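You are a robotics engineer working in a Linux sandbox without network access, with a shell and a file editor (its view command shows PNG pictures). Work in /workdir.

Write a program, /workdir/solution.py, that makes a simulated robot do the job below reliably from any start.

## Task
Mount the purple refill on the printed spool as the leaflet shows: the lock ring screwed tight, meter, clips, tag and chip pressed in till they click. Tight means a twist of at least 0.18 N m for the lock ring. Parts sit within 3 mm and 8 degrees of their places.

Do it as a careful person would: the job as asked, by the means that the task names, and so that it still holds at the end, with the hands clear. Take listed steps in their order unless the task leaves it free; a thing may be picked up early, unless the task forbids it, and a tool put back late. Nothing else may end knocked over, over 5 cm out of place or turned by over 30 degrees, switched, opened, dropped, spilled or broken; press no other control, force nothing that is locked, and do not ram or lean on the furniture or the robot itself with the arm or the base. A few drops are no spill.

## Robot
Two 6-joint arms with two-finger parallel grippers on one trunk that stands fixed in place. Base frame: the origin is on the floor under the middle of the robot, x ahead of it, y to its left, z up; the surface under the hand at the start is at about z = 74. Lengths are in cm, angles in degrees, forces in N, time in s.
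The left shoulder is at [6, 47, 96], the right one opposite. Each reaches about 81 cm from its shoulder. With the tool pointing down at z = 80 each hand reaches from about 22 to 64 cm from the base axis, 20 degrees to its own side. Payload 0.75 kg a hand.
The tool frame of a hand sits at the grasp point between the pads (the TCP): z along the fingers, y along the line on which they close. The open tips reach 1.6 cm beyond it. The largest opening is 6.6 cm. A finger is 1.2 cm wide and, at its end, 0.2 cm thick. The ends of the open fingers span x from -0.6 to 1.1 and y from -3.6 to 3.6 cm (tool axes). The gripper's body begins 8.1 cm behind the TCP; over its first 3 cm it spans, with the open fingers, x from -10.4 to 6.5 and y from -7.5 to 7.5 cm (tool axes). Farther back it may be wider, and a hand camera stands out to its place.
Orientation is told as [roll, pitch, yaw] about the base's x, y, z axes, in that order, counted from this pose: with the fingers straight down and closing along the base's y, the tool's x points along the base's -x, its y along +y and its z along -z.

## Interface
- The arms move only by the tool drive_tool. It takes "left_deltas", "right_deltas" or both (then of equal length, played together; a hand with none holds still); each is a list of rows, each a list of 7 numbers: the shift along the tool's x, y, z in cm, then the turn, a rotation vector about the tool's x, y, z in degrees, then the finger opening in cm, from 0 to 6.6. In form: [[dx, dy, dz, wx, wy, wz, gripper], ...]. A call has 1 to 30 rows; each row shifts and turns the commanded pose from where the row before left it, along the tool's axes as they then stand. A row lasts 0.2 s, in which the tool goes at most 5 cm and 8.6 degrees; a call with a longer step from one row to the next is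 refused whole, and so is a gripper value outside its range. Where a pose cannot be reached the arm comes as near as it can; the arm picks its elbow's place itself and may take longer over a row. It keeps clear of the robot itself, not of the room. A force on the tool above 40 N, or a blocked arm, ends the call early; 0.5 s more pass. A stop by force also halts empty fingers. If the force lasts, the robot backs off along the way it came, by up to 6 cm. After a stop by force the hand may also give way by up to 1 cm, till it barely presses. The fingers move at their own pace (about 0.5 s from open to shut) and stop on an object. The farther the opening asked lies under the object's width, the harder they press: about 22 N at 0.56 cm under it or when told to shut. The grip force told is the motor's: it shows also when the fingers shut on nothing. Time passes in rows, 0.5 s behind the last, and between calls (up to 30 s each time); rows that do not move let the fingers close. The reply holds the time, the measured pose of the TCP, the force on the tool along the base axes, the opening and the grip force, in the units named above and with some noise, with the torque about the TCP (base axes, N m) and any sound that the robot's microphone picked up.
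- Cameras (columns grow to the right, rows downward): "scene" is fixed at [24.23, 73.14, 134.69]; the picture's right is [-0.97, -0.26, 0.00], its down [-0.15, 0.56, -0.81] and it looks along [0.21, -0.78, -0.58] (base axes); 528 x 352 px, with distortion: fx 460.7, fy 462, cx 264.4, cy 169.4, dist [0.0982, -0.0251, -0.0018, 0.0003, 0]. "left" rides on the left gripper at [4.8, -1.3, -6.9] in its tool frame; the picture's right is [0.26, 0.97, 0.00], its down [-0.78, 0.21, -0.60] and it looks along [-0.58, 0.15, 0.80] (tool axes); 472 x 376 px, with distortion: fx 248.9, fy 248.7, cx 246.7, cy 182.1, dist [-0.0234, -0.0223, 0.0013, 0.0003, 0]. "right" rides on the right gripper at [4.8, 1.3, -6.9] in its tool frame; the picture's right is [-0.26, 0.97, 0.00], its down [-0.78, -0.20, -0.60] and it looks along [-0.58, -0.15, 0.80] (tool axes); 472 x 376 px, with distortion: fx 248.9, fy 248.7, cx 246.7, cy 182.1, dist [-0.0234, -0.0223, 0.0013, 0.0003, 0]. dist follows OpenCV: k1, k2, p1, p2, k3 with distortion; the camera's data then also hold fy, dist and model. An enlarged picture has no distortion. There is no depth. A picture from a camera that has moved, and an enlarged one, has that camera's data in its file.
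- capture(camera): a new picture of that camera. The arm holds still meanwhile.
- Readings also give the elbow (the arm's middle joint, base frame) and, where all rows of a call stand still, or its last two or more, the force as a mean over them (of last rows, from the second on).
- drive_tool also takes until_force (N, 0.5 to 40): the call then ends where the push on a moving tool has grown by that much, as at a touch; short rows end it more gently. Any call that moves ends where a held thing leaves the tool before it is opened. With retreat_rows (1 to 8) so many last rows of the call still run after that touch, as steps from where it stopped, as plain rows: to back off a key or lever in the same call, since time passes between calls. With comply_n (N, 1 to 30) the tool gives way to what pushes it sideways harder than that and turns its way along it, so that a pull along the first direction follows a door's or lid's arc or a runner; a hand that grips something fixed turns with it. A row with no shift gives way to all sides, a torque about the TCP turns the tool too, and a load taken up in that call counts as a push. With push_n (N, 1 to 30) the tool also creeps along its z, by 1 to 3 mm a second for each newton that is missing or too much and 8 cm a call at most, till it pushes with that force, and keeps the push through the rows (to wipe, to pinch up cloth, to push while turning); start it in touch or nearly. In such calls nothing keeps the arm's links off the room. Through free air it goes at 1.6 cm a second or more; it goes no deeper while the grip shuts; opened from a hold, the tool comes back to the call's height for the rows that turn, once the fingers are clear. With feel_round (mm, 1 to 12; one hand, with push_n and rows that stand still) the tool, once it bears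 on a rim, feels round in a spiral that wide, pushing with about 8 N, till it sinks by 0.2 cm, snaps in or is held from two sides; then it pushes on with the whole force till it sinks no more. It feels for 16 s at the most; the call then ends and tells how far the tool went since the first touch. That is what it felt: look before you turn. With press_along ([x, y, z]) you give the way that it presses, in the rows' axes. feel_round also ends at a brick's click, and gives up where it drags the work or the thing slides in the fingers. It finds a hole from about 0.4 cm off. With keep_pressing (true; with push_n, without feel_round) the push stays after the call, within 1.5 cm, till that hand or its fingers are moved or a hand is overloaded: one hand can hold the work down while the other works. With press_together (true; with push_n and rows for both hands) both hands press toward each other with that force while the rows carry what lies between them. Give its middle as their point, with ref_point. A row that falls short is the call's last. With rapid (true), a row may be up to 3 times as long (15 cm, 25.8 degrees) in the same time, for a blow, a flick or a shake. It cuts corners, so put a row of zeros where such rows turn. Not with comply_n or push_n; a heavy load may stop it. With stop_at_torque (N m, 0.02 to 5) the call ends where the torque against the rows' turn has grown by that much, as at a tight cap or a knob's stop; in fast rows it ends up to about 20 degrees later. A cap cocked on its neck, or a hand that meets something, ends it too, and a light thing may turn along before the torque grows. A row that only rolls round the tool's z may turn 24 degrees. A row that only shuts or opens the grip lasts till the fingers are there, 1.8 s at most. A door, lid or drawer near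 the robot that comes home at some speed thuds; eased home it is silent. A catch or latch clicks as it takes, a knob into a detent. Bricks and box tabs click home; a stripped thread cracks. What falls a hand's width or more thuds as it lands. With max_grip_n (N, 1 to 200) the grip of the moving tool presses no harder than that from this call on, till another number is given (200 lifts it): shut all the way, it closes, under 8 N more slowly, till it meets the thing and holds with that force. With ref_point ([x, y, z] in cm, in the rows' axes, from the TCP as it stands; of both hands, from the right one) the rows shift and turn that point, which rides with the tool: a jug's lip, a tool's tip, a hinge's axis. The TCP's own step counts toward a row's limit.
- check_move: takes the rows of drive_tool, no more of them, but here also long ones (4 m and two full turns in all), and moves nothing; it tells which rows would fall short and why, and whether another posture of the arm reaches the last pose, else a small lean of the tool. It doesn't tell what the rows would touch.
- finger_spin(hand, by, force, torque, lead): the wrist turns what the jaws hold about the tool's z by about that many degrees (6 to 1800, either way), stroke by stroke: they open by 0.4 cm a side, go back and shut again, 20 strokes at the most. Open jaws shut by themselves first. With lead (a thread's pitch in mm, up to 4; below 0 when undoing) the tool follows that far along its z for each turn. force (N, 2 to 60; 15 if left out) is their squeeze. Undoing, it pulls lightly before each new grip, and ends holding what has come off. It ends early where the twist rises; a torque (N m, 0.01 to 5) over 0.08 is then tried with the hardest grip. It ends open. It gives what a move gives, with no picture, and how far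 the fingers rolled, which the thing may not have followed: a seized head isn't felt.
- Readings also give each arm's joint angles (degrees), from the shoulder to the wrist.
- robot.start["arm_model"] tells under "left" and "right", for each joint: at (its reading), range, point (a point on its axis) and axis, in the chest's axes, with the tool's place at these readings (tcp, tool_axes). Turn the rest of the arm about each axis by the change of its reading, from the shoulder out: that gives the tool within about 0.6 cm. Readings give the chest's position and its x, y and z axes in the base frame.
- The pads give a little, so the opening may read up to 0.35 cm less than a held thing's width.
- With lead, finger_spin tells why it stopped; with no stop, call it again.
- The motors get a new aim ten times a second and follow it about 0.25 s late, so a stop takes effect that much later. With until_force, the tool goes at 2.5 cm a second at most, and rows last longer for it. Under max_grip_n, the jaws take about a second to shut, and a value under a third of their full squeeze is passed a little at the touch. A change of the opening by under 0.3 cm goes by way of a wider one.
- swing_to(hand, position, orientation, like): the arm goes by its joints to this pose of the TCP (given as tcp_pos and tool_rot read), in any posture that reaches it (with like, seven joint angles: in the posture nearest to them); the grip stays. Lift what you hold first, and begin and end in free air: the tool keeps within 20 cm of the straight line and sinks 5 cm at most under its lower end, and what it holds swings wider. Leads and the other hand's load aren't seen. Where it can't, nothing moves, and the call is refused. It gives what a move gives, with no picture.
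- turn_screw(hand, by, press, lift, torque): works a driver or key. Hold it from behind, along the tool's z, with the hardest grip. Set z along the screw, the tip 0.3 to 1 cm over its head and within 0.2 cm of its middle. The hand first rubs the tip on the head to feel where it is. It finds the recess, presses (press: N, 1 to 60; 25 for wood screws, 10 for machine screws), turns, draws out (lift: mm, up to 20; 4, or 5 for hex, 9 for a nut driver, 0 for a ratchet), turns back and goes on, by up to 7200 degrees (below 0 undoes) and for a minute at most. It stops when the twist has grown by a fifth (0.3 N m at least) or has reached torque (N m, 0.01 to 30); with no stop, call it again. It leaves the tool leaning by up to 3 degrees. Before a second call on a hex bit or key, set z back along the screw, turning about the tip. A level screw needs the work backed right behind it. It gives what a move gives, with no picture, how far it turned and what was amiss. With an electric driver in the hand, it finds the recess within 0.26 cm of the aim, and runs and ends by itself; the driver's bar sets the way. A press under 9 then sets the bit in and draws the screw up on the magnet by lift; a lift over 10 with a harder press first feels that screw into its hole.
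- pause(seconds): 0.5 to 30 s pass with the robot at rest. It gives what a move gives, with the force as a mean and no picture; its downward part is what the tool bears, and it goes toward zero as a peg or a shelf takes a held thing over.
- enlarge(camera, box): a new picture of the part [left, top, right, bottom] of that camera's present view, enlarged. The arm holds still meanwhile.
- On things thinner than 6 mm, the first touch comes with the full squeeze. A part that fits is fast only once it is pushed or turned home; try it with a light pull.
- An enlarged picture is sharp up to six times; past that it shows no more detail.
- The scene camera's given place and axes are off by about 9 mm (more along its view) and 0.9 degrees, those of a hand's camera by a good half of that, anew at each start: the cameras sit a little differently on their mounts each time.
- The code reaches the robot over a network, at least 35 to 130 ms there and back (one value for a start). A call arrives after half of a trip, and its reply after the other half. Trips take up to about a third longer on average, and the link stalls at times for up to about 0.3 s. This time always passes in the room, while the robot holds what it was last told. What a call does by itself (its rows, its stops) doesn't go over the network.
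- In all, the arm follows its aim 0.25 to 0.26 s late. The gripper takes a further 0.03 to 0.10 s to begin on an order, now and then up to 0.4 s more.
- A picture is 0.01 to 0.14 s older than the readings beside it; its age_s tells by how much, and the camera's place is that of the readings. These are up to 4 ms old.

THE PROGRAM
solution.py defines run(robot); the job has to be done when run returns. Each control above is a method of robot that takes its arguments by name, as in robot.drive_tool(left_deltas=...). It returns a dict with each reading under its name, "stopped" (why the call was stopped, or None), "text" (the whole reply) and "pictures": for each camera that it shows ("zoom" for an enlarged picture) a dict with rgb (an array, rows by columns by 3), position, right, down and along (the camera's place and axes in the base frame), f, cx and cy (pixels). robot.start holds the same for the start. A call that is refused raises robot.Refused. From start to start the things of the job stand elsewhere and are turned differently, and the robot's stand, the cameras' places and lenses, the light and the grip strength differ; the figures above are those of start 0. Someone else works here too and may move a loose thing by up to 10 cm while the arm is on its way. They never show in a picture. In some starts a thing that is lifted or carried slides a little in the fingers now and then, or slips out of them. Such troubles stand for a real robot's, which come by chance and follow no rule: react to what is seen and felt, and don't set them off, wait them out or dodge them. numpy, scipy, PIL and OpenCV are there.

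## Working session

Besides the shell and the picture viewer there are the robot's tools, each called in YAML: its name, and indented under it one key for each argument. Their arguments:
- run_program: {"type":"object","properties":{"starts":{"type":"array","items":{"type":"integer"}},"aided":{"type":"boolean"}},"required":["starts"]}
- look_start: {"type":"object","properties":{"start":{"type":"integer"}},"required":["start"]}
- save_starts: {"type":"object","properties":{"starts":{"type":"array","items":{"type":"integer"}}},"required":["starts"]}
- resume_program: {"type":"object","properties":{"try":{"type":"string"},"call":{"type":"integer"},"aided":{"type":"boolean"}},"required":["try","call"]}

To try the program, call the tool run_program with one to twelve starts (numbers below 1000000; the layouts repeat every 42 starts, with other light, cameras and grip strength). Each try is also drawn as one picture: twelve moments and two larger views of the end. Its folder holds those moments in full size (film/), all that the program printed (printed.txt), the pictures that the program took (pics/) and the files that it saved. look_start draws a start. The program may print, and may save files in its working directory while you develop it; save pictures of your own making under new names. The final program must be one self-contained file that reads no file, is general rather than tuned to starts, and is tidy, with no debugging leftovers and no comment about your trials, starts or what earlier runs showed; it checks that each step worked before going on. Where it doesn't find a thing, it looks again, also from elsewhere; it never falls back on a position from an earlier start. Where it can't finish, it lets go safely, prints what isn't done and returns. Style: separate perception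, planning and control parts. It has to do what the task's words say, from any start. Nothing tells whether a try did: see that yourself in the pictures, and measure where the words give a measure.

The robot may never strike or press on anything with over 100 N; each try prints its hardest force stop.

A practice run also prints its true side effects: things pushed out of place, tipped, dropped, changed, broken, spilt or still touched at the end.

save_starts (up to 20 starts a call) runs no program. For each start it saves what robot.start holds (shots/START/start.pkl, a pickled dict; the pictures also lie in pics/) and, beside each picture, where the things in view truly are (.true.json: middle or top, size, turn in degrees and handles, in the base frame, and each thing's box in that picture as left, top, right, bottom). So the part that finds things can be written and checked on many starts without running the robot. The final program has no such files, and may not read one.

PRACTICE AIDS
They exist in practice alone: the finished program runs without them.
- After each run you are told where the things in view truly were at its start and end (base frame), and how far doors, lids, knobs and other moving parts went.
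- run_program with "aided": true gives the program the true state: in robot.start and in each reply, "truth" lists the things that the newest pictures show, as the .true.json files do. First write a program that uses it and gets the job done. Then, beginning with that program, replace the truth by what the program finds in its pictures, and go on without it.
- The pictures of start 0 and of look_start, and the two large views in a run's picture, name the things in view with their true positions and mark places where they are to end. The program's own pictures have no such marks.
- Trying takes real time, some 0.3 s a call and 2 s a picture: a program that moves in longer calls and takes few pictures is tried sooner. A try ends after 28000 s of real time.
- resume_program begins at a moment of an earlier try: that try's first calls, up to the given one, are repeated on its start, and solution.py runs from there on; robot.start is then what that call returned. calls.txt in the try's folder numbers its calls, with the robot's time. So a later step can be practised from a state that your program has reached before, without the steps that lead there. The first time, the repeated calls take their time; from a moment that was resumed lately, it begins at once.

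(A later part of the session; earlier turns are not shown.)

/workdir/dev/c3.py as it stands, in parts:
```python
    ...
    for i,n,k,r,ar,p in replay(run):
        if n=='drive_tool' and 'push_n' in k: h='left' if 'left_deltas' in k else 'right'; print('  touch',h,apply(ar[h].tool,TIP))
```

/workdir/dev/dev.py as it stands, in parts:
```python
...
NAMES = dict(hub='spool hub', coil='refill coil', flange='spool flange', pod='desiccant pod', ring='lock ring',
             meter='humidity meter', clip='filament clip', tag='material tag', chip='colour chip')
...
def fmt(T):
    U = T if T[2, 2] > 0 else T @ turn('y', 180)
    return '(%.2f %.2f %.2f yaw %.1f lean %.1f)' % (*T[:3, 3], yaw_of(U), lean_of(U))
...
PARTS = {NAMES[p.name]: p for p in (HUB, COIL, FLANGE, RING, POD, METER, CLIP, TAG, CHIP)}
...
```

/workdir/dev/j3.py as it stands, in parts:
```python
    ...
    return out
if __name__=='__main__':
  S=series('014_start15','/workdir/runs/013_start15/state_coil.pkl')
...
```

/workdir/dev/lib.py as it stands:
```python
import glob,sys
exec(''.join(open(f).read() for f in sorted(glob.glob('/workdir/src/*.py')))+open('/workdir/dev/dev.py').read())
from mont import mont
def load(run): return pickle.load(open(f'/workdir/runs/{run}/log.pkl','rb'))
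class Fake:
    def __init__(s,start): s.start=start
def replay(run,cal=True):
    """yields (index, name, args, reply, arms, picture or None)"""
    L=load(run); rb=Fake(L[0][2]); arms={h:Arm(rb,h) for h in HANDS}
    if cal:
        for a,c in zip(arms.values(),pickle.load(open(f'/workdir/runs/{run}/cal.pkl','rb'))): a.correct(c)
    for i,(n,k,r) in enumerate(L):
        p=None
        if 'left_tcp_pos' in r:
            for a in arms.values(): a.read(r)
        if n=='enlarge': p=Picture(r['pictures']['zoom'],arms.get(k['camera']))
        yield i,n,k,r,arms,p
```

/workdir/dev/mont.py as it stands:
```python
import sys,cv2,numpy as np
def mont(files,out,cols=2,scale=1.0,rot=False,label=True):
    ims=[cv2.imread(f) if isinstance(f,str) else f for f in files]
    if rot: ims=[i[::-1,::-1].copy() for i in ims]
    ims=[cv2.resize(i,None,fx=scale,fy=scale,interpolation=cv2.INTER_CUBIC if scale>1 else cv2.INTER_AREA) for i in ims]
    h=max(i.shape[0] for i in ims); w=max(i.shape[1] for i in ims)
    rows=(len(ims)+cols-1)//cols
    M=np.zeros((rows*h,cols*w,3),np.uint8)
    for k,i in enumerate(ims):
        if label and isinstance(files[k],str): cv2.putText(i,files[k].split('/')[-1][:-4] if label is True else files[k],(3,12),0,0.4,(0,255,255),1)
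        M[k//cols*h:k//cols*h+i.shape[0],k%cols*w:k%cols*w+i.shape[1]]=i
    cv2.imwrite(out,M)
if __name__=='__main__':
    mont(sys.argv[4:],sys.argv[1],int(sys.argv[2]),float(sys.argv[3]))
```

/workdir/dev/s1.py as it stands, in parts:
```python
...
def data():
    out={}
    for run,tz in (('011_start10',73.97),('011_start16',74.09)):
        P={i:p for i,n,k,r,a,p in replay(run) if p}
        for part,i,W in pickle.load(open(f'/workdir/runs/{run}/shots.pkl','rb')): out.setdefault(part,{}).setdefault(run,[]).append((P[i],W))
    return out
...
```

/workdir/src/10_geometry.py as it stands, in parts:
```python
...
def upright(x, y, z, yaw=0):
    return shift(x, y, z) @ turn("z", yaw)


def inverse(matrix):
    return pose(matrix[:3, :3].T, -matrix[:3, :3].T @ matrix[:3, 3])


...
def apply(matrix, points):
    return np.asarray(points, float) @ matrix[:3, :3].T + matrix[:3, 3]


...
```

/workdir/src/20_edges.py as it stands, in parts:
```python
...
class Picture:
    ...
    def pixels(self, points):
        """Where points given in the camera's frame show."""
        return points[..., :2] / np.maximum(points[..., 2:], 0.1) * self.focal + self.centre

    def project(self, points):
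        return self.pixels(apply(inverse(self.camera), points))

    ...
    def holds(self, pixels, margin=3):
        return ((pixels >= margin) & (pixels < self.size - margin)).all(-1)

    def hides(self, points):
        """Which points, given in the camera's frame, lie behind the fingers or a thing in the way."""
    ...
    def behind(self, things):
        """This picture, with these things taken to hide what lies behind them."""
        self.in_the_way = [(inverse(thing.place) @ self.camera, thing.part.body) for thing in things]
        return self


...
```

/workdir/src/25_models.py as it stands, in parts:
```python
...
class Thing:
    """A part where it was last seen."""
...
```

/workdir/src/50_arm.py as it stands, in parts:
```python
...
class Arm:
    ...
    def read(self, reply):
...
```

```bash
cd /workdir && ls runs; for s in 0 1 4 5 7 8 12 15; do echo "== $s"; grep -v "^   #" runs/023_start$s/notes.txt | tail -n 60 | cut -c1-170 | awk 'NR<=100' | grep -E "resid|^left|^right|^hub|^flange|skip|mount"; done; echo; tail -n 30 runs/023_start0/notes.txt | cut -c1-220
```

```text
002_start0
003_start3
004_start2
005_start2
006_start2
007_start10
007_start2
007_start7
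008_start3
008_start7
009_start14
009_start6
010_start10
010_start16
011_start10
011_start16
012_start13
012_start15
013_start15
014_start15
015_start15
016_start15
017_start15
018_start15
019_start15
020_start15
021_start15
022_start15
023_start0
023_start1
023_start12
023_start15
023_start4
023_start5
023_start7
023_start8
== 0
left [-0.25  0.   -0.2   1.26 -0.41  0.59] [ 0.05  0.03  0.   -0.27 -0.07  1.08] [-0.14 -0.19  0.12]
right [-0.51 -0.02 -0.08  0.7  -0.02 -2.2 ] [ 0.14 -0.07  0.01  0.08  0.29  0.53] [-0.41  0.03  0.4 ]
resid [0.429, 0.853, 0.717, 0.39, 0.486, 1.802] 74.0719034620763
hub [ 0.19 -0.16  0.07  0.    0.   -0.07]
flange [ 0.15 -0.14  0.07  0.    0.   -0.37]
== 1
mount 0.775
skip 6 [24.94 11.76 94.  ]
left [-0.04  0.16 -0.37 -1.16 -0.08 -1.42] [ 0.05  0.05  0.06 -0.69  0.27 -0.59] [0.56 0.1  0.24]
right [ 0.83  0.11 -0.15 -0.79 -2.91 -4.42] [0.06 0.06 0.04 0.   0.34 0.11] [ 0.55  0.42 -0.01]
resid [0.1, 0.177, 0.185, 0.268, 0.136, 0.177] 74.05387935521287
hub [0.56 0.39 0.05 0.   0.   0.36]
flange [0.75 0.4  0.05 0.   0.   1.02]
== 4
left [-0.99 -0.07  0.01  3.36  0.19 -3.19] [ 0.08  0.05  0.03 -0.04 -0.26 -0.39] [ 0.17  0.18 -0.44]
right [ 0.3   0.15  0.22 -1.43 -0.36  3.98] [ 0.12 -0.03 -0.    0.41  0.32 -0.23] [-0.11 -0.36 -0.29]
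resid [0.062, 0.225, 0.116, 0.088, 0.118, 0.119] 73.96173866699084
hub [-0.12 -0.29 -0.04  0.    0.    0.09]
flange [-0.02 -0.26 -0.04  0.    0.   -0.16]
== 5
left [ 0.05  0.08  0.06 -0.36 -1.01 -3.11] [ 0.01 -0.06  0.05  0.01  0.6  -0.08] [-0.11  0.24  0.14]
right [ 2.05  0.45 -0.48 -5.01 -1.37  1.14] [ 0.06  0.11  0.12  0.07  0.08 -0.1 ] [-0.55 -0.52 -0.14]
resid [0.223, 0.298, 0.414, 0.15, 0.877, 0.126] 73.98829689335338
hub [ 0.36 -0.06 -0.01  0.    0.    0.01]
flange [ 0.31 -0.04 -0.01  0.    0.   -0.21]
== 7
skip 2 [45.11  9.8  90.  ]
left [-0.78  0.02 -0.    1.92 -0.29 -2.76] [ 0.   -0.08 -0.02  0.1  -0.32 -1.39] [-0.29 -0.54 -0.27]
right [ 0.95  0.34 -0.31 -2.67 -0.85 -0.09] [ 0.13  0.02  0.01  0.43 -0.23  1.37] [ 0.18 -0.27  0.04]
resid [0.024, 0.042, 0.025, 0.14, 0.118, 0.071] 74.00572406442535
hub [ 0.21 -0.09  0.01  0.    0.    0.36]
flange [ 0.24 -0.05  0.01  0.    0.    0.43]
== 8
skip 2 [41.02  5.91 90.  ]
skip 6 [22.55 10.59 94.  ]
left [-0.75  0.29 -0.14  1.18  1.51 -1.59] [ 0.06  0.06  0.03 -0.22  0.52 -0.32] [0.23 0.08 0.34]
right [-0.22 -0.15  0.39  0.97 -0.63 -0.34] [ 0.12  0.01  0.04  0.22 -0.01  0.79] [-0.1   0.11  0.48]
resid [0.259, 0.76, 0.526, 0.261, 0.616, 2.477] 73.92373133870068
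hub [-0.1   0.1  -0.08  0.    0.    0.28]
flange [-0.1   0.19 -0.08  0.    0.   -0.27]
== 12
skip 1 [ 51.66 -26.55  92.  ]
skip 2 [ 49.64 -15.16  90.  ]
skip 3 [39.4  -9.76 92.  ]
left [ 0.15  0.23 -0.38 -0.24  0.03  4.44] [ 0.07 -0.    0.05  0.28 -0.42 -0.22] [-0.1  -0.17  0.22]
right [ 0.93  0.21 -0.31 -2.18 -0.39  2.  ] [ 0.01  0.1   0.01 -0.31 -0.28  1.04] [-0.3  -0.16  0.11]
resid [0.02, 0.026, 0.022, 0.144, 0.091, 0.054] 74.01898249948593
hub [ 0.11 -0.03  0.02  0.    0.    0.16]
flange [ 0.2  -0.05  0.02  0.    0.   -0.02]
== 15
mount 0.6125
skip 4 [ 22.47 -10.53  94.  ]
left [ 0.36 -0.24  0.51 -1.72  1.36  2.39] [-0.03 -0.02  0.03 -0.04 -0.28 -0.95] [-0.16  0.68  0.4 ]
right [ 2.52  0.14 -0.24 -5.17 -0.29 -1.61] [-0.    0.04  0.1   0.27 -0.61 -0.93] [-0.07  0.03 -0.23]
resid [0.02, 0.039, 0.048, 0.135, 0.172, 0.062] 74.03788537178218
hub [-0.64  0.26  0.04  0.    0.    0.1 ]
flange [-0.39  0.2   0.04  0.    0.    0.62]

76 flange 5 0.9 0.83 [-0.05  0.02  0.05  0.04 -0.06  0.01] 0.4s
79 hub 6 0.81 0.8 [-0.02  0.05 -0.05  0.13 -0.19  0.01] 0.3s
80 flange 6 0.92 0.86 [ 0.01 -0.04  0.02 -0.06 -0.14  0.03] 0.4s
left [-0.25  0.   -0.2   1.26 -0.41  0.59] [ 0.05  0.03  0.   -0.27 -0.07  1.08] [-0.14 -0.19  0.12]
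right [-0.51 -0.02 -0.08  0.7  -0.02 -2.2 ] [ 0.14 -0.07  0.01  0.08  0.29  0.53] [-0.41  0.03  0.4 ]
resid [0.429, 0.853, 0.717, 0.39, 0.486, 1.802] 74.0719034620763
hub [ 0.19 -0.16  0.07  0.    0.   -0.07]
flange [ 0.15 -0.14  0.07  0.    0.   -0.37]
#87 STATE cal
[47.  1.]
#90 locate hub sup 0.85 moved [ 0.03 -0.05  0.02 -0.01 -0.09  0.05] z 74.09
#92 locate hub sup 0.86 moved [ 0.    0.02  0.01  0.08  0.1  -0.03] z 74.10
#95 grasp [-0.01  0.01 -0.05 -0.13 -0.23  0.04]
#96 opening 4.51 4.45
#97 hold hub sup 0.83 moved [ 0.14 -0.17  0.02 -0.1  -0.15  0.13] z 74.11
#99 hold hub sup 0.81 moved [-0.   -0.02  0.04 -0.06 -0.09  0.11] z 75.24
   #102 drive_tool ['stopped in row 2 (left hand): the held thing left the tool; the commanded pose is now the measured one']
Traceback (most recent call last):
  File "solution.py", line 1179, in dev_run
    try: body(robot)
         ~~~~^^^^^^^
  File "solution.py", line 1269, in body
    h.take(hub, tr.grip, tr.grasp); h.travel(shift(z=2) @ tr.goal @ inverse(h.hold)); h.descend(tr.goal @ inverse(h.hold), TIP); h.release(6); h.go(shift(z=5) @ h.arm.tool)
                                    ~~~~~~~~^^^^^^^^^^^^^^^^^^^^^^^^^^^^^^^^^^^^^^^^
  File "solution.py", line 931, in travel
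    self.go(goal)
    ~~~~~~~^^^^^^
  File "solution.py", line 938, in go
    raise Trouble(stopped)
<run_path>.Trouble: stopped in row 2 (left hand): the held thing left the tool; the commanded pose is now the measured one
```

View /workdir/start0/pics/000_scene.png

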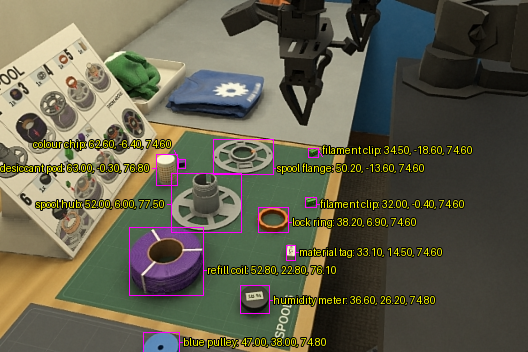

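```bash
cd /workdir && for s in 0 8 5; do echo "== $s"; grep -E "^[0-9]+ (hub|flange)" runs/023_start$s/notes.txt | cut -c1-100; done; tail -5 runs/023_start0/calls.txt | cut -c1-400; ls runs/023_start0 runs/023_start0/film
```

```text
== 0
7 hub 0 0.79 0.86 [ 0.13  0.64 -0.43  1.64 -0.51 -1.  ] 0.4s
8 flange 0 0.93 0.83 [-0.22  0.72 -1.01  1.67 -0.29 -1.31] 0.3s
12 hub 1 0.87 0.87 [-0.08  0.   -0.08 -0.1   0.03 -0.23] 0.2s
13 flange 1 0.9 0.84 [-0.13 -0.04 -0.04 -0.07  0.16 -0.42] 0.2s
17 hub 2 0.89 0.88 [ 0.02 -0.02 -0.01 -0.28 -0.05 -0.07] 0.4s
21 hub 3 0.79 0.84 [ 0.03 -0.14  0.07 -0.1   0.02  0.09] 0.6s
22 flange 3 0.93 0.81 [ 0.04 -0.02  0.13  0.15  0.23  0.24] 0.4s
25 hub 4 0.79 0.81 [ 0.05  0.01  0.08 -0.06 -0.01 -0.03] 0.4s
26 flange 4 0.95 0.81 [0.05 0.01 0.07 0.07 0.04 0.04] 1.1s
29 hub 5 0.82 0.81 [ 0.    0.02  0.03  0.01 -0.15  0.08] 0.8s
30 flange 5 0.97 0.85 [-0.    0.04  0.04  0.14 -0.02  0.08] 0.5s
34 hub 6 0.8 0.82 [ 0.03  0.02  0.    0.07 -0.23 -0.07] 0.4s
35 flange 6 0.92 0.81 [ 0.01  0.01 -0.03  0.09 -0.07 -0.11] 0.2s
53 hub 0 0.81 0.89 [ 0.75 -0.23 -0.58 -0.54  0.12 -1.54] 0.2s
54 flange 0 0.94 0.96 [ 0.22 -0.3  -0.22 -0.7   0.37 -1.34] 0.4s
58 flange 1 0.97 0.85 [ 0.11 -0.17  0.13  0.07 -0.42 -0.08] 0.4s
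62 flange 2 0.97 0.91 [-0.1   0.02 -0.01 -0.12  0.    0.02] 0.4s
66 flange 3 0.97 0.87 [ 0.03 -0.03  0.06  0.15  0.27 -0.  ] 0.4s
70 hub 4 0.98 0.96 [-0.02  0.02 -0.02  0.1   0.17  0.09] 0.2s
71 flange 4 0.89 0.82 [-0.01  0.02  0.01  0.07  0.13  0.04] 0.4s
75 hub 5 0.99 0.68 [ 2.13  4.28 -3.57  1.94  2.31 -9.  ] 0.1s
76 flange 5 0.9 0.83 [-0.05  0.02  0.05  0.04 -0.06  0.01] 0.4s
79 hub 6 0.81 0.8 [-0.02  0.05 -0.05  0.13 -0.19  0.01] 0.3s
80 flange 6 0.92 0.86 [ 0.01 -0.04  0.02 -0.06 -0.14  0.03] 0.4s
== 8
7 hub 0 0.8 0.89 [ 1.   -0.71  1.09 -1.19 -1.47  0.93] 0.8s
8 flange 0 0.9 0.81 [ 1.18 -0.58  1.61 -1.12 -1.34  0.3 ] 0.5s
12 hub 1 0.79 0.86 [-0.16 -0.57  0.49 -0.93 -0.63 -0.41] 0.8s
13 flange 1 0.88 0.86 [-0.41 -0.52  0.88 -0.77 -0.45 -0.37] 0.3s
17 hub 3 0.78 0.82 [-0.04  0.22 -0.12 -0.03 -0.18  0.06] 0.3s
18 flange 3 0.78 0.67 [ 0.04  0.26 -0.09  0.2  -0.09 -0.02] 0.3s
21 hub 4 0.78 0.86 [-0.    0.03  0.01 -0.07 -0.13  0.01] 0.4s
22 flange 4 0.67 0.63 [ 0.03  0.06  0.05  0.05 -0.09  0.12] 0.6s
25 hub 5 0.82 0.8 [-0.04  0.05 -0.06 -0.    0.03 -0.01] 0.4s
26 flange 5 0.8 0.66 [ 0.6  -0.66 -0.52  0.03  0.02  1.06] 0.3s
43 hub 0 0.83 0.72 [ 0.77 -0.21 -0.43 -1.48  0.02  0.69] 0.4s
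44 flange 0 0.94 0.83 [ 1.05 -0.05 -0.11 -1.26  0.05  0.74] 0.4s
48 hub 1 0.99 0.67 [ -0.87   3.58  -2.5    0.01   2.5  -11.99] 0.1s
49 flange 1 0.93 0.75 [ 0.09  0.    0.05  0.05 -0.37 -0.22] 0.4s
53 flange 2 0.98 0.85 [-0.15  0.05 -0.15  0.08 -0.03  0.03] 0.4s
57 flange 3 0.97 0.79 [ 0.03 -0.06 -0.05 -0.02  0.3   0.11] 0.7s
60 hub 4 0.72 0.62 [ 0.35  0.15 -0.4   1.15 -0.64 -0.03] 0.1s
61 flange 4 0.97 0.78 [-0.01 -0.03 -0.02 -0.1  -0.01 -0.01] 0.3s
64 hub 5 0.83 0.71 [-0.09 -0.07 -0.02 -0.03 -0.04  0.01] 0.3s
65 flange 5 0.98 0.78 [-0.05 -0.02 -0.01 -0.07 -0.01 -0.03] 0.4s
68 hub 6 0.98 0.82 [ 0.01 -0.05 -0.02  0.11 -0.03 -0.13] 0.3s
69 flange 6 0.92 0.76 [-0.01 -0.06  0.   -0.07 -0.08 -0.04] 0.3s
== 5
7 hub 0 0.78 0.87 [-0.26  0.58 -0.36 -0.62  1.83  2.79] 1.0s
8 flange 0 0.97 0.91 [ 0.71  0.58  0.03 -0.49  2.12  2.66] 0.2s
12 hub 1 0.76 0.85 [-0.31 -0.76  0.37 -0.95 -0.84 -0.57] 0.7s
13 flange 1 0.9 0.94 [-0.47 -0.86  0.69 -0.99 -0.54 -0.65] 0.3s
17 hub 2 0.86 0.87 [-0.17  0.18 -0.18  0.1   0.24 -0.11] 0.4s
21 hub 3 0.86 0.89 [ 0.06 -0.12  0.04 -0.3  -0.29  0.17] 0.4s
22 flange 3 0.91 0.78 [ 0.1   0.07  0.21 -0.02 -0.04  0.02] 0.3s
25 hub 4 0.83 0.84 [-0.04 -0.03 -0.07 -0.01 -0.25  0.18] 0.4s
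26 flange 4 0.91 0.84 [-0.03 -0.1  -0.12  0.13 -0.05 -0.04] 0.3s
30 hub 5 0.85 0.87 [-0.   -0.02 -0.09 -0.01 -0.09  0.04] 0.4s
31 flange 5 0.98 0.91 [-0.04 -0.01  0.04 -0.04 -0.03 -0.2 ] 0.1s
35 hub 6 0.8 0.78 [-0.04 -0.13 -0.05  0.03  0.08 -0.1 ] 0.4s
36 flange 6 0.92 0.86 [ 0.04 -0.19 -0.   -0.02  0.27  0.06] 0.2s
54 hub 0 0.62 0.7 [-1.47  2.63 -1.17  3.32  0.53 -1.22] 0.2s
55 flange 0 0.95 0.92 [-2.77  1.04 -0.04  3.14  4.86 -0.69] 0.4s
59 flange 1 0.98 0.88 [ 0.24 -1.02  1.17  1.67 -0.81  0.02] 0.3s
63 flange 2 0.98 0.91 [-0.21  0.19 -0.    0.43 -0.23  0.54] 0.3s
67 flange 3 0.97 0.86 [-0.06  0.15 -0.03  0.65  0.55  0.28] 0.4s
70 hub 4 0.98 0.93 [-0.11  0.1   0.09  0.43  0.33  0.42] 0.2s
71 flange 4 0.92 0.88 [0.   0.05 0.02 0.34 0.32 0.21] 0.4s
74 hub 5 0.99 0.92 [-0.1  -0.17  0.02  0.46 -0.55  0.37] 0.1s
75 flange 5 0.93 0.85 [-0.04 -0.2  -0.05 -0.02  0.39  0.08] 0.5s
78 hub 6 0.81 0.84 [0.06 0.18 0.   0.35 0.33 0.03] 0.4s
79 flange 6 0.96 0.81 [0.07 0.02 0.03 0.15 0.32 0.02] 0.4s
98 117.4 s drive_tool
99 117.5 s enlarge
100 118.5 s drive_tool
101 119.7 s drive_tool
102 120.9 s drive_tool
runs/023_start0:
cal.pkl
calls.txt
film
film.png
log.pkl
notes.txt
o090_locate_hub.jpg
o092_locate_hub.jpg
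o097_hold_hub.jpg
o099_hold_hub.jpg
pics
printed.txt
shots.pkl
solution.py
state_cal.pkl

runs/023_start0/film:
00_0s.png
01_10s.png
02_21s.png
03_33s.png
04_45s.png
05_56s.png
06_62s.png
07_75s.png
08_86s.png
09_99s.png
10_111s.png
11_121s.png
```

```bash
cd /workdir/dev && cat > t.py <<'E'
from lib import *
for i,n,k,r,arms,p in replay('023_start0'):
    if i>=94 and n=='drive_tool':
        a=arms['left']; print(i, fmt(a.tool), a.opening, r['left_gripper_force'], a.force, len(k['left_deltas']), np.round(np.sum(k['left_deltas'],0),1))
E
python t.py; cd ..; python dev/mont.py /tmp/m.jpg 3 0.6 runs/023_start0/o09*.jpg runs/023_start0/film/1[01]*.png
```

```text
94 (52.06 5.93 80.95 yaw -45.0 lean 18.0) 5.7 0.1 [-3.8  4.3  0.9] 1 [-0.2  0.  -0.  -0.  -0.6  0.   5.8]
95 (52.13 5.89 80.99 yaw -45.0 lean 18.2) 5.7 0.0 [-4.   2.6  0.3] 1 [-0.1  0.  -0.  -0.  -0.2  0.   5.8]
96 (52.24 5.71 81.03 yaw -44.8 lean 18.5) 4.51 22.5 [-4.4  4.2  0. ] 1 [0. 0. 0. 0. 0. 0. 0.]
98 (52.06 5.83 82.12 yaw -45.3 lean 17.9) 4.51 22.3 [ 1.8 -1.7 -2.7] 4 [-1.3  0.1 -2.9 -0.1 -1.1 -0.1  0. ]
100 (52.03 5.83 83.56 yaw -45.3 lean 17.7) 4.51 22.0 [ 0.1 -1.8 -2.5] 2 [-0.4  0.1 -1.4 -0.   0.  -0.   0. ]
101 (46.46 0.79 83.66 yaw -45.3 lean 17.9) 4.62 0.7 [ 4.6 -5.  -2.5] 3 [ 0.4 -7.1 -0.   0.2 -0.2 -0.3  0. ]
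102 (47.27 1.26 83.70 yaw -44.5 lean 18.7) 0.0 17.1 [-0.7 -0.8 -0.1] 2 [ 0.7  0.8  1.8 -0.5  0.8 -0.4  0. ]
```

View /tmp/m.jpg

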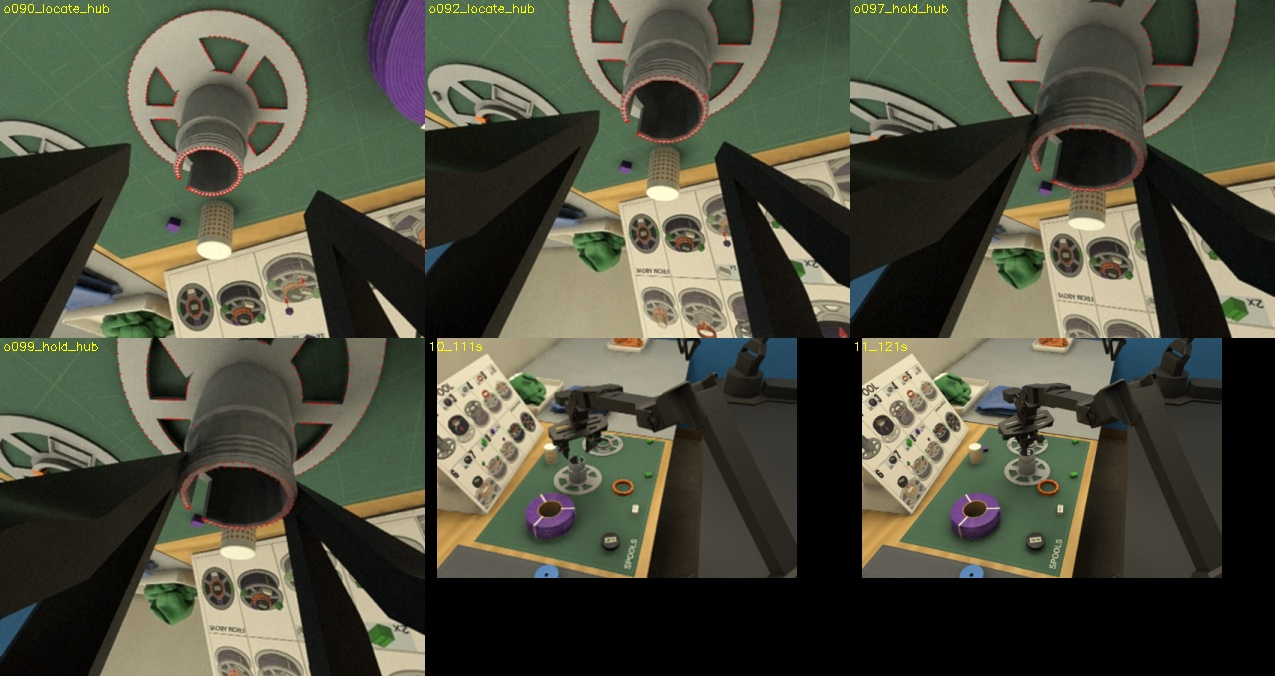

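```bash
cd /workdir/dev && cat > t.py <<'E'
from lib import *
ims=[]
for s in (0,15):
    run=f'023_start{s}'; shots=pickle.load(open(f'/workdir/runs/{run}/shots.pkl','rb'))
    for i,n,k,r,arms,p in replay(run):
        if i in shots: ims.append(p.rgb.astype(np.uint8)[...,::-1])
cv2.imwrite('/tmp/m.jpg',np.vstack([np.hstack(ims[i:i+3]) for i in range(0,12,3)]))
E
python t.py
```

```text
(no output)
```

View /tmp/m.jpg

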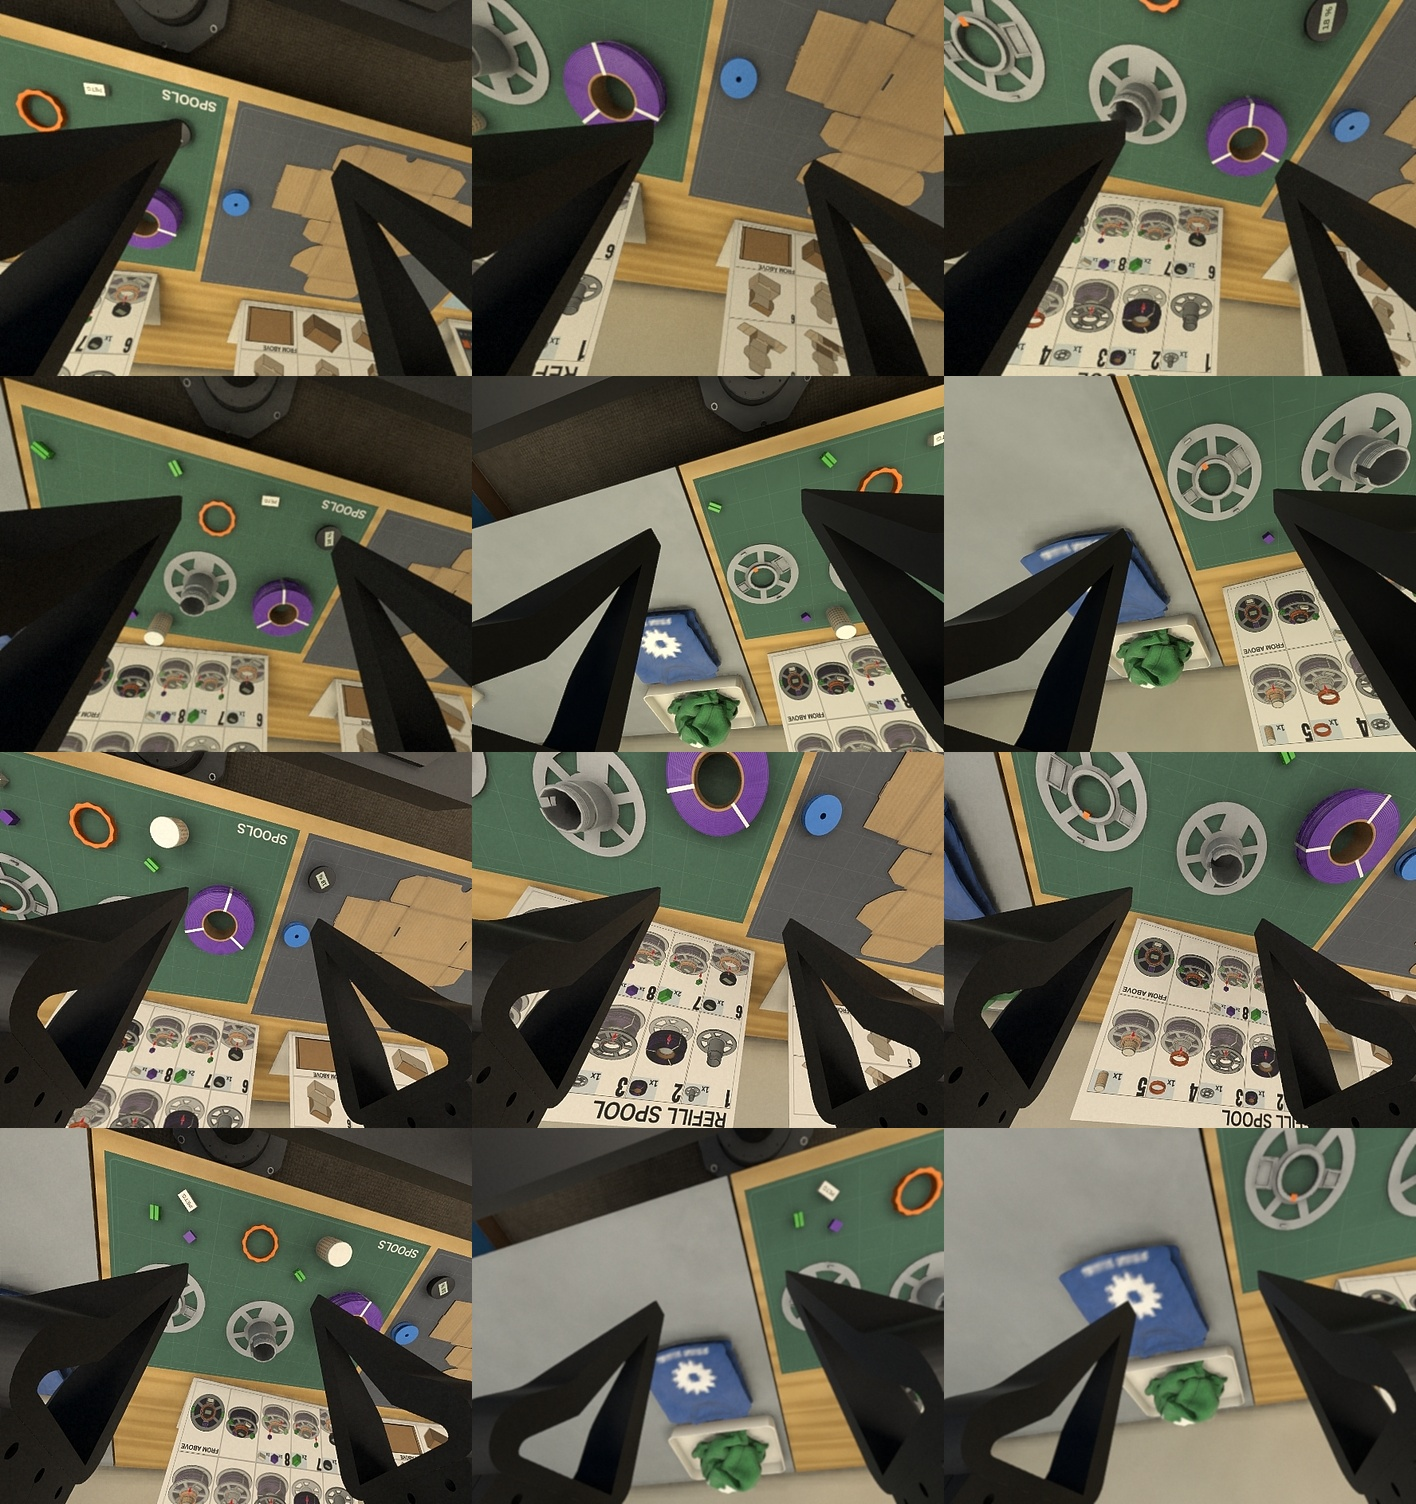

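```bash
cd /workdir/dev && cat > t.py <<'E'
from lib import *
import json
for n in range(20):
    T=json.load(open(f'/workdir/shots/{n}/pics/000_scene.true.json'))['things']
    p=[t for t in T if t['name']=='blue pulley']; lf=[t for t in T if 'leaflet' in t['name'] or 'manual' in t['name']]
    print(n,[t['centre'][:2] for t in p],[(t['name'],t['centre'],t.get('size'),t['yaw']) for t in lf][:1])
print(set(t['name'] for t in T)); print(T[0])
E
python t.py; grep -h "check_move" ../runs/*/notes.txt ../runs/*/printed.txt | head -5 | cut -c1-600; tail -30 ../runs/022_start15/printed.txt | cut -c1-400
```

```text
0 [[47.0, 38.0]] []
1 [[42.0, 38.0]] [('leaflet', [73.6, 3.3, 87.3], [42.0, 19.3, 26.5], -82.0)]
2 [[37.0, 33.0]] [('leaflet', [71.5, 0.4, 87.3], [42.0, 19.3, 26.5], -78.0)]
3 [[47.0, 43.0]] []
4 [[47.0, 48.0]] []
5 [[42.0, 38.0]] [('leaflet', [76.4, 4.2, 87.3], [42.0, 19.3, 26.5], -80.0)]
6 [[42.0, 43.0]] []
7 [[52.0, 33.0]] []
8 [[47.0, 33.0]] []
9 [[42.0, 53.0]] [('leaflet', [74.0, 31.3, 87.3], [42.0, 19.3, 26.5], -97.0)]
10 [[42.0, 43.0]] [('leaflet', [72.7, 10.6, 87.3], [42.0, 19.3, 26.5], -83.0)]
11 [[42.0, 48.0]] []
12 [[42.0, 33.0]] []
13 [[42.0, 53.0]] []
14 [[42.0, 33.0]] []
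15 [[42.0, 48.0]] [('leaflet', [75.5, 25.5, 87.3], [42.0, 19.3, 26.5], -97.0)]
16 [[42.0, 43.0]] []
17 [] []
18 [[47.0, 33.0]] []
19 [[42.0, 43.0]] [('leaflet', [72.2, 14.7, 87.3], [42.0, 19.3, 26.5], -84.0)]
{'spool hub', 'filament clip', 'brown mailer right outer wall', 'humidity meter', 'desiccant pod', 'brown mailer right inner wall', 'leaflet', 'blue pulley', 'material tag', 'colour chip', 'refill coil', 'spool flange', 'brown mailer right back ear', 'brown mailer right wall top', 'lock ring'}
{'name': 'spool hub', 'centre': [44.7, 10.4, 77.5], 'size': [13.8, 13.8, 7.1], 'yaw': 87.0, 'tilt': 0, 'foot_top_z': [74.0, 81.1], 'box': [245, 168, 315, 228]}
```

```bash
cd /workdir/dev && cat > sv.py <<'E'
from lib import *
from scipy import ndimage
CELL=.2
GRID=np.dstack(np.meshgrid(np.arange(15,78,CELL),np.arange(-40,64,CELL),indexing='ij'))
def from_above(p,colour,z):
    pts=apply(inverse(p.camera),np.dstack([GRID,np.full(GRID.shape[:2],z)]))
    px=p.pixels(pts)
    im=cv2.remap(colour(np.log(cv2.GaussianBlur(p.rgb,(0,0),.8)+10)),px.astype(np.float32),None,cv2.INTER_LINEAR,borderMode=cv2.BORDER_REPLICATE)
    return cv2.GaussianBlur(im,(0,0),1), p.holds(px)
def around(im,r):
    return np.sort([np.roll(im,np.round(r/CELL*np.array([np.cos(a),np.sin(a)])).astype(int),(0,1)) for a in np.arange(12)*np.pi/6],0)
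MARKS={'hub':[(pale,.35,6.3,7.7)],'flange':[(pale,.35,6.3,7.7)],'coil':[(violet,4.13,4.3,2.0)],'pod':[(pale,5.6,1.2,2.5)],'ring':[(warm,1.15,2.6,3.9),(warm,1.15,2.6,1.0)],
 'meter':[(pale,1.7,.45,1.85),(dark,1.7,1.85,3.4)],'tag':[(pale,1.2,.45,2.0)],'clip':[(green,1.2,.45,2.0)],'chip':[(violet,1.2,.35,2.0)]}
def spot(p,name):
    sc=np.inf
    for col,z,a,b in MARKS[name]:
        im,ok=from_above(p,col,74+z); sc=np.minimum(sc,around(im,a)[3]-around(im,b)[8])
    sc=np.where(ok,sc,0); pk=(sc==ndimage.maximum_filter(sc,15))&(sc>.05)
    xy=GRID[pk]; s=sc[pk]; P=np.c_[xy,np.full(len(xy),74+z)]
    vis=~p.hides(apply(inverse(p.camera),P)); o=np.argsort(-s[vis]); return xy[vis][o],s[vis][o]
if __name__=='__main__':
  res={k:([],[]) for k in MARKS}
  for s in (0,1,4,5,7,8,12,15):
    run=f'023_start{s}'; shots=pickle.load(open(f'/workdir/runs/{run}/shots.pkl','rb')); T={}
    L=load(run)
    for _,_,r in L[:max(shots)+1]:
        for t in r.get('truth',[]):
            if t['name'] in PARTS: T[(t['name'],round(t['centre'][0]),round(t['centre'][1]))]=t
    for i,n,k,r,arms,p in replay(run):
        if i in shots:
            for nm in MARKS:
                xy,sc=spot(p,nm); tr=np.array([t['centre'][:2] for t in T.values() if t['name'] in ((NAMES[nm],) if nm not in('hub','flange') else (NAMES['hub'],NAMES['flange']))])
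                oth=np.array([t['centre'][:2] for t in T.values()])
                for u,v in zip(xy,sc):
                    d=np.hypot(*(tr-u).T).min()
                    if d<1.5: res[nm][0].append(v)
                    elif u[0]<66: res[nm][1].append((round(float(v),2),s,i,int(u[0]),int(u[1]),'on' if np.hypot(*(oth-u).T).min()<7 else ''))
    print(s,len(T))
  for nm,(a,b) in res.items():
    print(nm,len(a),np.percentile(a,[0,10,25,50,90]).round(2),'false>',[sum(x[0]>t for x in b) for t in (.2,.3,.4,.5,.6)],sorted(b)[::-1][:6])
E
time python sv.py
```

```text
0 10
1 10
4 10
5 10
7 10
8 10
12 10
15 10
hub 42 [0.06 0.38 0.53 0.58 0.61] false> [9, 6, 4, 3, 0] [(0.6, 4, 36, 32, 57, ''), (0.54, 8, 72, 33, -33, ''), (0.51, 8, 29, 32, 57, ''), (0.44, 8, 38, 32, -6, 'on'), (0.4, 1, 79, 29, -36, ''), (0.38, 12, 64, 28, -34, '')]
flange 42 [0.06 0.38 0.53 0.58 0.61] false> [9, 6, 4, 3, 0] [(0.6, 4, 36, 32, 57, ''), (0.54, 8, 72, 33, -33, ''), (0.51, 8, 29, 32, 57, ''), (0.44, 8, 38, 32, -6, 'on'), (0.4, 1, 79, 29, -36, ''), (0.38, 12, 64, 28, -34, '')]
coil 24 [0.75 0.81 0.9  0.94 1.03] false> [55, 7, 1, 0, 0] [(0.42, 4, 36, 32, 9, 'on'), (0.38, 15, 78, 30, 10, 'on'), (0.38, 0, 39, 37, 9, 'on'), (0.34, 4, 83, 32, 4, 'on'), (0.34, 1, 35, 52, 28, 'on'), (0.32, 15, 36, 30, 15, 'on')]
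pod 18 [0.66 0.72 0.77 0.88 0.99] false> [268, 123, 48, 11, 5] [(0.74, 5, 82, 52, -35, ''), (0.73, 1, 82, 53, -38, ''), (0.7, 15, 81, 53, -30, ''), (0.61, 15, 81, 57, -26, ''), (0.61, 5, 85, 53, -39, ''), (0.59, 0, 39, 36, 11, 'on')]
ring 17 [0.57 0.76 0.87 0.92 1.21] false> [6, 2, 0, 0, 0] [(0.36, 1, 38, 53, 27, 'on'), (0.33, 4, 39, 51, 33, 'on'), (0.29, 12, 44, 49, 22, 'on'), (0.28, 15, 39, 41, 33, 'on'), (0.27, 15, 36, 41, 33, 'on'), (0.23, 0, 45, 53, 23, 'on')]
meter 19 [0.08 0.18 0.23 0.3  0.4 ] false> [9, 1, 0, 0, 0] [(0.33, 5, 46, 50, -12, 'on'), (0.3, 5, 85, 53, 12, 'on'), (0.28, 0, 86, 52, -11, 'on'), (0.26, 7, 78, 58, -22, 'on'), (0.22, 5, 85, 42, -17, 'on'), (0.21, 15, 42, 46, -6, 'on')]
tag 19 [0.23 0.76 0.78 0.79 0.82] false> [811, 651, 486, 240, 47] [(0.9, 5, 85, 55, -39, ''), (0.9, 4, 39, 63, 33, 'on'), (0.89, 4, 45, 38, 37, 'on'), (0.88, 4, 36, 63, 33, 'on'), (0.86, 12, 47, 37, 19, 'on'), (0.83, 1, 82, 55, -39, '')]
clip 39 [0.27 0.33 0.36 0.39 0.47] false> [6, 0, 0, 0, 0] [(0.25, 4, 42, 48, 31, 'on'), (0.25, 0, 48, 50, 22, 'on'), (0.24, 1, 35, 49, 29, 'on'), (0.24, 0, 45, 49, 22, 'on'), (0.22, 7, 36, 53, 20, 'on'), (0.21, 5, 40, 48, 26, 'on')]
chip 20 [0.62 0.66 0.7  0.76 0.82] false> [169, 112, 87, 40, 4] [(0.65, 1, 41, 58, 29, 'on'), (0.64, 5, 46, 58, 28, 'on'), (0.62, 5, 43, 57, 28, 'on'), (0.62, 1, 41, 49, 32, 'on'), (0.6, 5, 46, 53, 32, 'on'), (0.59, 1, 41, 54, 34, '')]
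real	0m34.579s
user	0m30.106s
sys	0m4.688s
```

```bash
cd /workdir/dev && python - <<'E'
import re
s=open('sv.py').read()
s=s.replace("around(im,a)[3]-around(im,b)[8]","around(im,a)[3]-around(im,b)[9 if b>7 else 10]")
s=s.replace("                xy,sc=spot(p,nm);","                p.behind([Thing(PARTS[t['name']],upright(*t['centre'][:2],74)) for t in T.values() if list(MARKS).index(PARTS[t['name']].name)<list(MARKS).index(nm) and nm!='flange'])\n                xy,sc=spot(p,nm);")
s=s.replace("elif u[0]<66:","elif u[0]<66 and -32<u[1]<58:")
open('sv.py','w').write(s)
E
time python sv.py | tail -9
```

```text
hub 40 [0.05 0.37 0.51 0.57 0.61] false> [0, 0, 0, 0, 0] [(0.07, 4, 39, 52, 33, 'on'), (0.06, 8, 35, 59, 17, 'on'), (0.06, 4, 36, 30, 56, ''), (0.05, 12, 38, 65, 57, ''), (0.05, 5, 49, 57, 30, 'on')]
flange 40 [0.05 0.37 0.51 0.57 0.61] false> [0, 0, 0, 0, 0] [(0.07, 4, 39, 52, 33, 'on'), (0.06, 8, 35, 59, 17, 'on'), (0.06, 4, 36, 30, 56, ''), (0.05, 12, 38, 65, 57, ''), (0.05, 5, 49, 57, 30, 'on')]
coil 25 [0.21 0.76 0.81 0.87 0.92] false> [18, 3, 0, 0, 0] [(0.34, 15, 78, 30, 10, 'on'), (0.33, 0, 39, 37, 9, 'on'), (0.32, 4, 36, 32, 9, 'on'), (0.29, 1, 79, 31, -3, 'on'), (0.28, 4, 83, 32, 4, 'on'), (0.26, 5, 85, 62, -8, '')]
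pod 17 [0.25 0.48 0.73 0.8  0.92] false> [10, 2, 0, 0, 0] [(0.36, 0, 39, 36, 11, 'on'), (0.35, 15, 78, 39, 1, 'on'), (0.29, 0, 45, 52, 2, 'on'), (0.27, 4, 83, 48, -5, 'on'), (0.22, 15, 39, 50, 18, 'on'), (0.22, 8, 38, 43, 3, '')]
ring 17 [0.25 0.5  0.77 0.92 1.16] false> [4, 1, 0, 0, 0] [(0.32, 4, 39, 51, 33, 'on'), (0.3, 1, 38, 53, 27, 'on'), (0.26, 12, 44, 49, 22, 'on'), (0.22, 15, 36, 41, 34, 'on'), (0.16, 0, 45, 53, 23, 'on'), (0.13, 5, 43, 53, 25, 'on')]
meter 14 [0.05 0.11 0.16 0.26 0.35] false> [0, 0, 0, 0, 0] [(0.2, 12, 44, 49, 22, 'on'), (0.16, 0, 86, 50, -13, 'on'), (0.14, 15, 45, 30, 12, 'on'), (0.14, 5, 85, 47, -14, 'on'), (0.14, 4, 45, 32, 6, 'on'), (0.12, 1, 82, 46, -13, 'on')]
tag 19 [0.62 0.74 0.76 0.78 0.8 ] false> [123, 50, 16, 2, 0] [(0.53, 0, 45, 57, 6, 'on'), (0.51, 8, 38, 44, 2, 'on'), (0.47, 15, 81, 49, -25, ''), (0.47, 12, 41, 56, 3, 'on'), (0.47, 4, 86, 55, -25, ''), (0.46, 8, 72, 42, -5, 'on')]
clip 38 [0.15 0.32 0.36 0.38 0.46] false> [0, 0, 0, 0, 0] [(0.2, 15, 42, 43, 3, 'on'), (0.2, 8, 75, 53, -17, 'on'), (0.2, 8, 75, 44, 0, 'on'), (0.2, 8, 35, 56, -14, 'on'), (0.2, 8, 35, 44, 0, 'on'), (0.2, 7, 39, 60, -14, 'on')]
chip 20 [0.2  0.6  0.68 0.75 0.8 ] false> [5, 3, 0, 0, 0] [(0.37, 15, 81, 56, -29, ''), (0.34, 4, 86, 62, -30, ''), (0.32, 15, 78, 57, -29, ''), (0.29, 4, 83, 62, -30, ''), (0.24, 4, 36, 32, 7, 'on'), (0.19, 0, 39, 38, 7, 'on')]
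real	0m34.743s
user	0m30.318s
sys	0m4.568s
```

```bash
cd /workdir/dev && cat > t.py <<'E'
from sv import *
ims=[]
for s in (0,1,4,5,7,8,12,15):
    run=f'023_start{s}'; shots=pickle.load(open(f'/workdir/runs/{run}/shots.pkl','rb'))
    for i,n,k,r,arms,p in replay(run):
        if i in shots:
            for t in r['truth']:
                if t['name']=='humidity meter':
                    c=np.array(t['centre'][:2]); k=np.round((c-GRID[0,0])/CELL).astype(int); w=np.s_[k[0]-5:k[0]+6,k[1]-5:k[1]+6]
                    a,_=from_above(p,pale,75.7); d,_=from_above(p,dark,75.7); b=cv2.GaussianBlur(a,(0,0),1.5)
                    print(s,i,'disp',(around(a,.45)[3]-around(a,1.85)[10])[w].max().round(2),(around(a,.6)[6]-around(a,1.85)[10])[w].max().round(2),'dark',(around(d,1.85)[3]-around(d,3.4)[10])[w].max().round(2),(around(d,1.85)[3]-around(d,3.4)[8])[w].max().round(2))
                    u=p.project(np.r_[c,75.7]); ims.append(cv2.resize(cv2.getRectSubPix(p.rgb,(70,70),tuple(map(float,u))),None,fx=2,fy=2)[...,::-1])
ims=ims[:20]+[ims[0]*0]*(20-len(ims)); cv2.imwrite('/tmp/m.jpg',np.vstack([np.hstack(ims[:10]),np.hstack(ims[10:])]))
E
python t.py
```

```text
0 39 disp -0.04 0.24 dark -0.12 0.59
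0 42 disp -0.0 0.0 dark -0.01 -0.0
0 45 disp 0.69 0.69 dark 0.11 0.33
0 48 disp 0.7 0.69 dark -0.09 0.24
0 83 disp 0.11 0.02 dark -0.03 0.0
0 86 disp 0.0 0.0 dark 0.0 0.0
1 35 disp 0.64 0.64 dark 0.19 0.21
1 38 disp -0.02 -0.0 dark -0.01 -0.0
1 41 disp -0.01 0.01 dark -0.0 -0.0
1 44 disp 0.78 0.78 dark 0.35 0.36
1 79 disp 0.01 0.0 dark -0.03 -0.01
1 82 disp 0.0 0.0 dark 0.0 0.0
4 36 disp 0.76 0.77 dark 0.38 0.49
4 39 disp 0.77 0.77 dark 0.46 0.47
4 42 disp -0.04 -0.04 dark -0.03 -0.02
4 45 disp 0.72 0.71 dark 0.17 0.27
4 83 disp -0.01 0.0 dark -1.23 -1.18
4 86 disp 0.09 0.04 dark -0.22 -0.16
5 40 disp 0.61 0.65 dark -0.14 0.27
5 43 disp -0.01 -0.0 dark -0.01 -0.0
5 46 disp 0.53 0.56 dark 0.02 0.23
5 49 disp 0.58 0.59 dark -0.37 -0.34
5 82 disp -0.14 -0.03 dark -0.18 -0.01
5 85 disp 0.0 0.0 dark 0.0 0.0
7 33 disp 0.63 0.66 dark 0.22 0.24
7 36 disp 0.0 0.0 dark -0.71 -0.68
7 39 disp 0.71 0.72 dark 0.05 0.33
7 42 disp 0.75 0.73 dark 0.35 0.36
7 75 disp -0.38 -0.28 dark -0.09 0.11
7 78 disp 0.0 0.0 dark 0.0 0.0
8 29 disp -0.06 -0.04 dark -0.05 -0.01
8 32 disp 0.0 0.01 dark -0.01 -0.0
8 35 disp 0.63 0.68 dark 0.28 0.3
8 38 disp 0.73 0.76 dark 0.35 0.36
8 72 disp 0.36 0.41 dark -0.73 -0.19
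8 75 disp 0.0 0.0 dark 0.0 0.0
12 38 disp 0.61 0.62 dark -0.75 -0.15
12 41 disp -0.02 -0.02 dark -0.02 -0.0
12 44 disp 0.73 0.73 dark 0.24 0.31
12 47 disp 0.85 0.85 dark 0.32 0.38
12 64 disp 0.0 0.0 dark -0.03 -0.01
12 67 disp 0.0 0.0 dark 0.0 0.0
15 36 disp 0.61 0.64 dark 0.16 0.18
15 39 disp -0.01 -0.0 dark -0.01 0.01
15 42 disp -0.01 -0.0 dark 0.0 0.0
15 45 disp 0.66 0.67 dark 0.04 0.18
15 78 disp 0.0 0.0 dark -0.0 0.0
15 81 disp 0.0 0.0 dark 0.0 0.0[ WARN:0@10.074] global loadsave.cpp:1063 imwrite_ Unsupported depth image for selected encoder is fallbacked to CV_8U.
```

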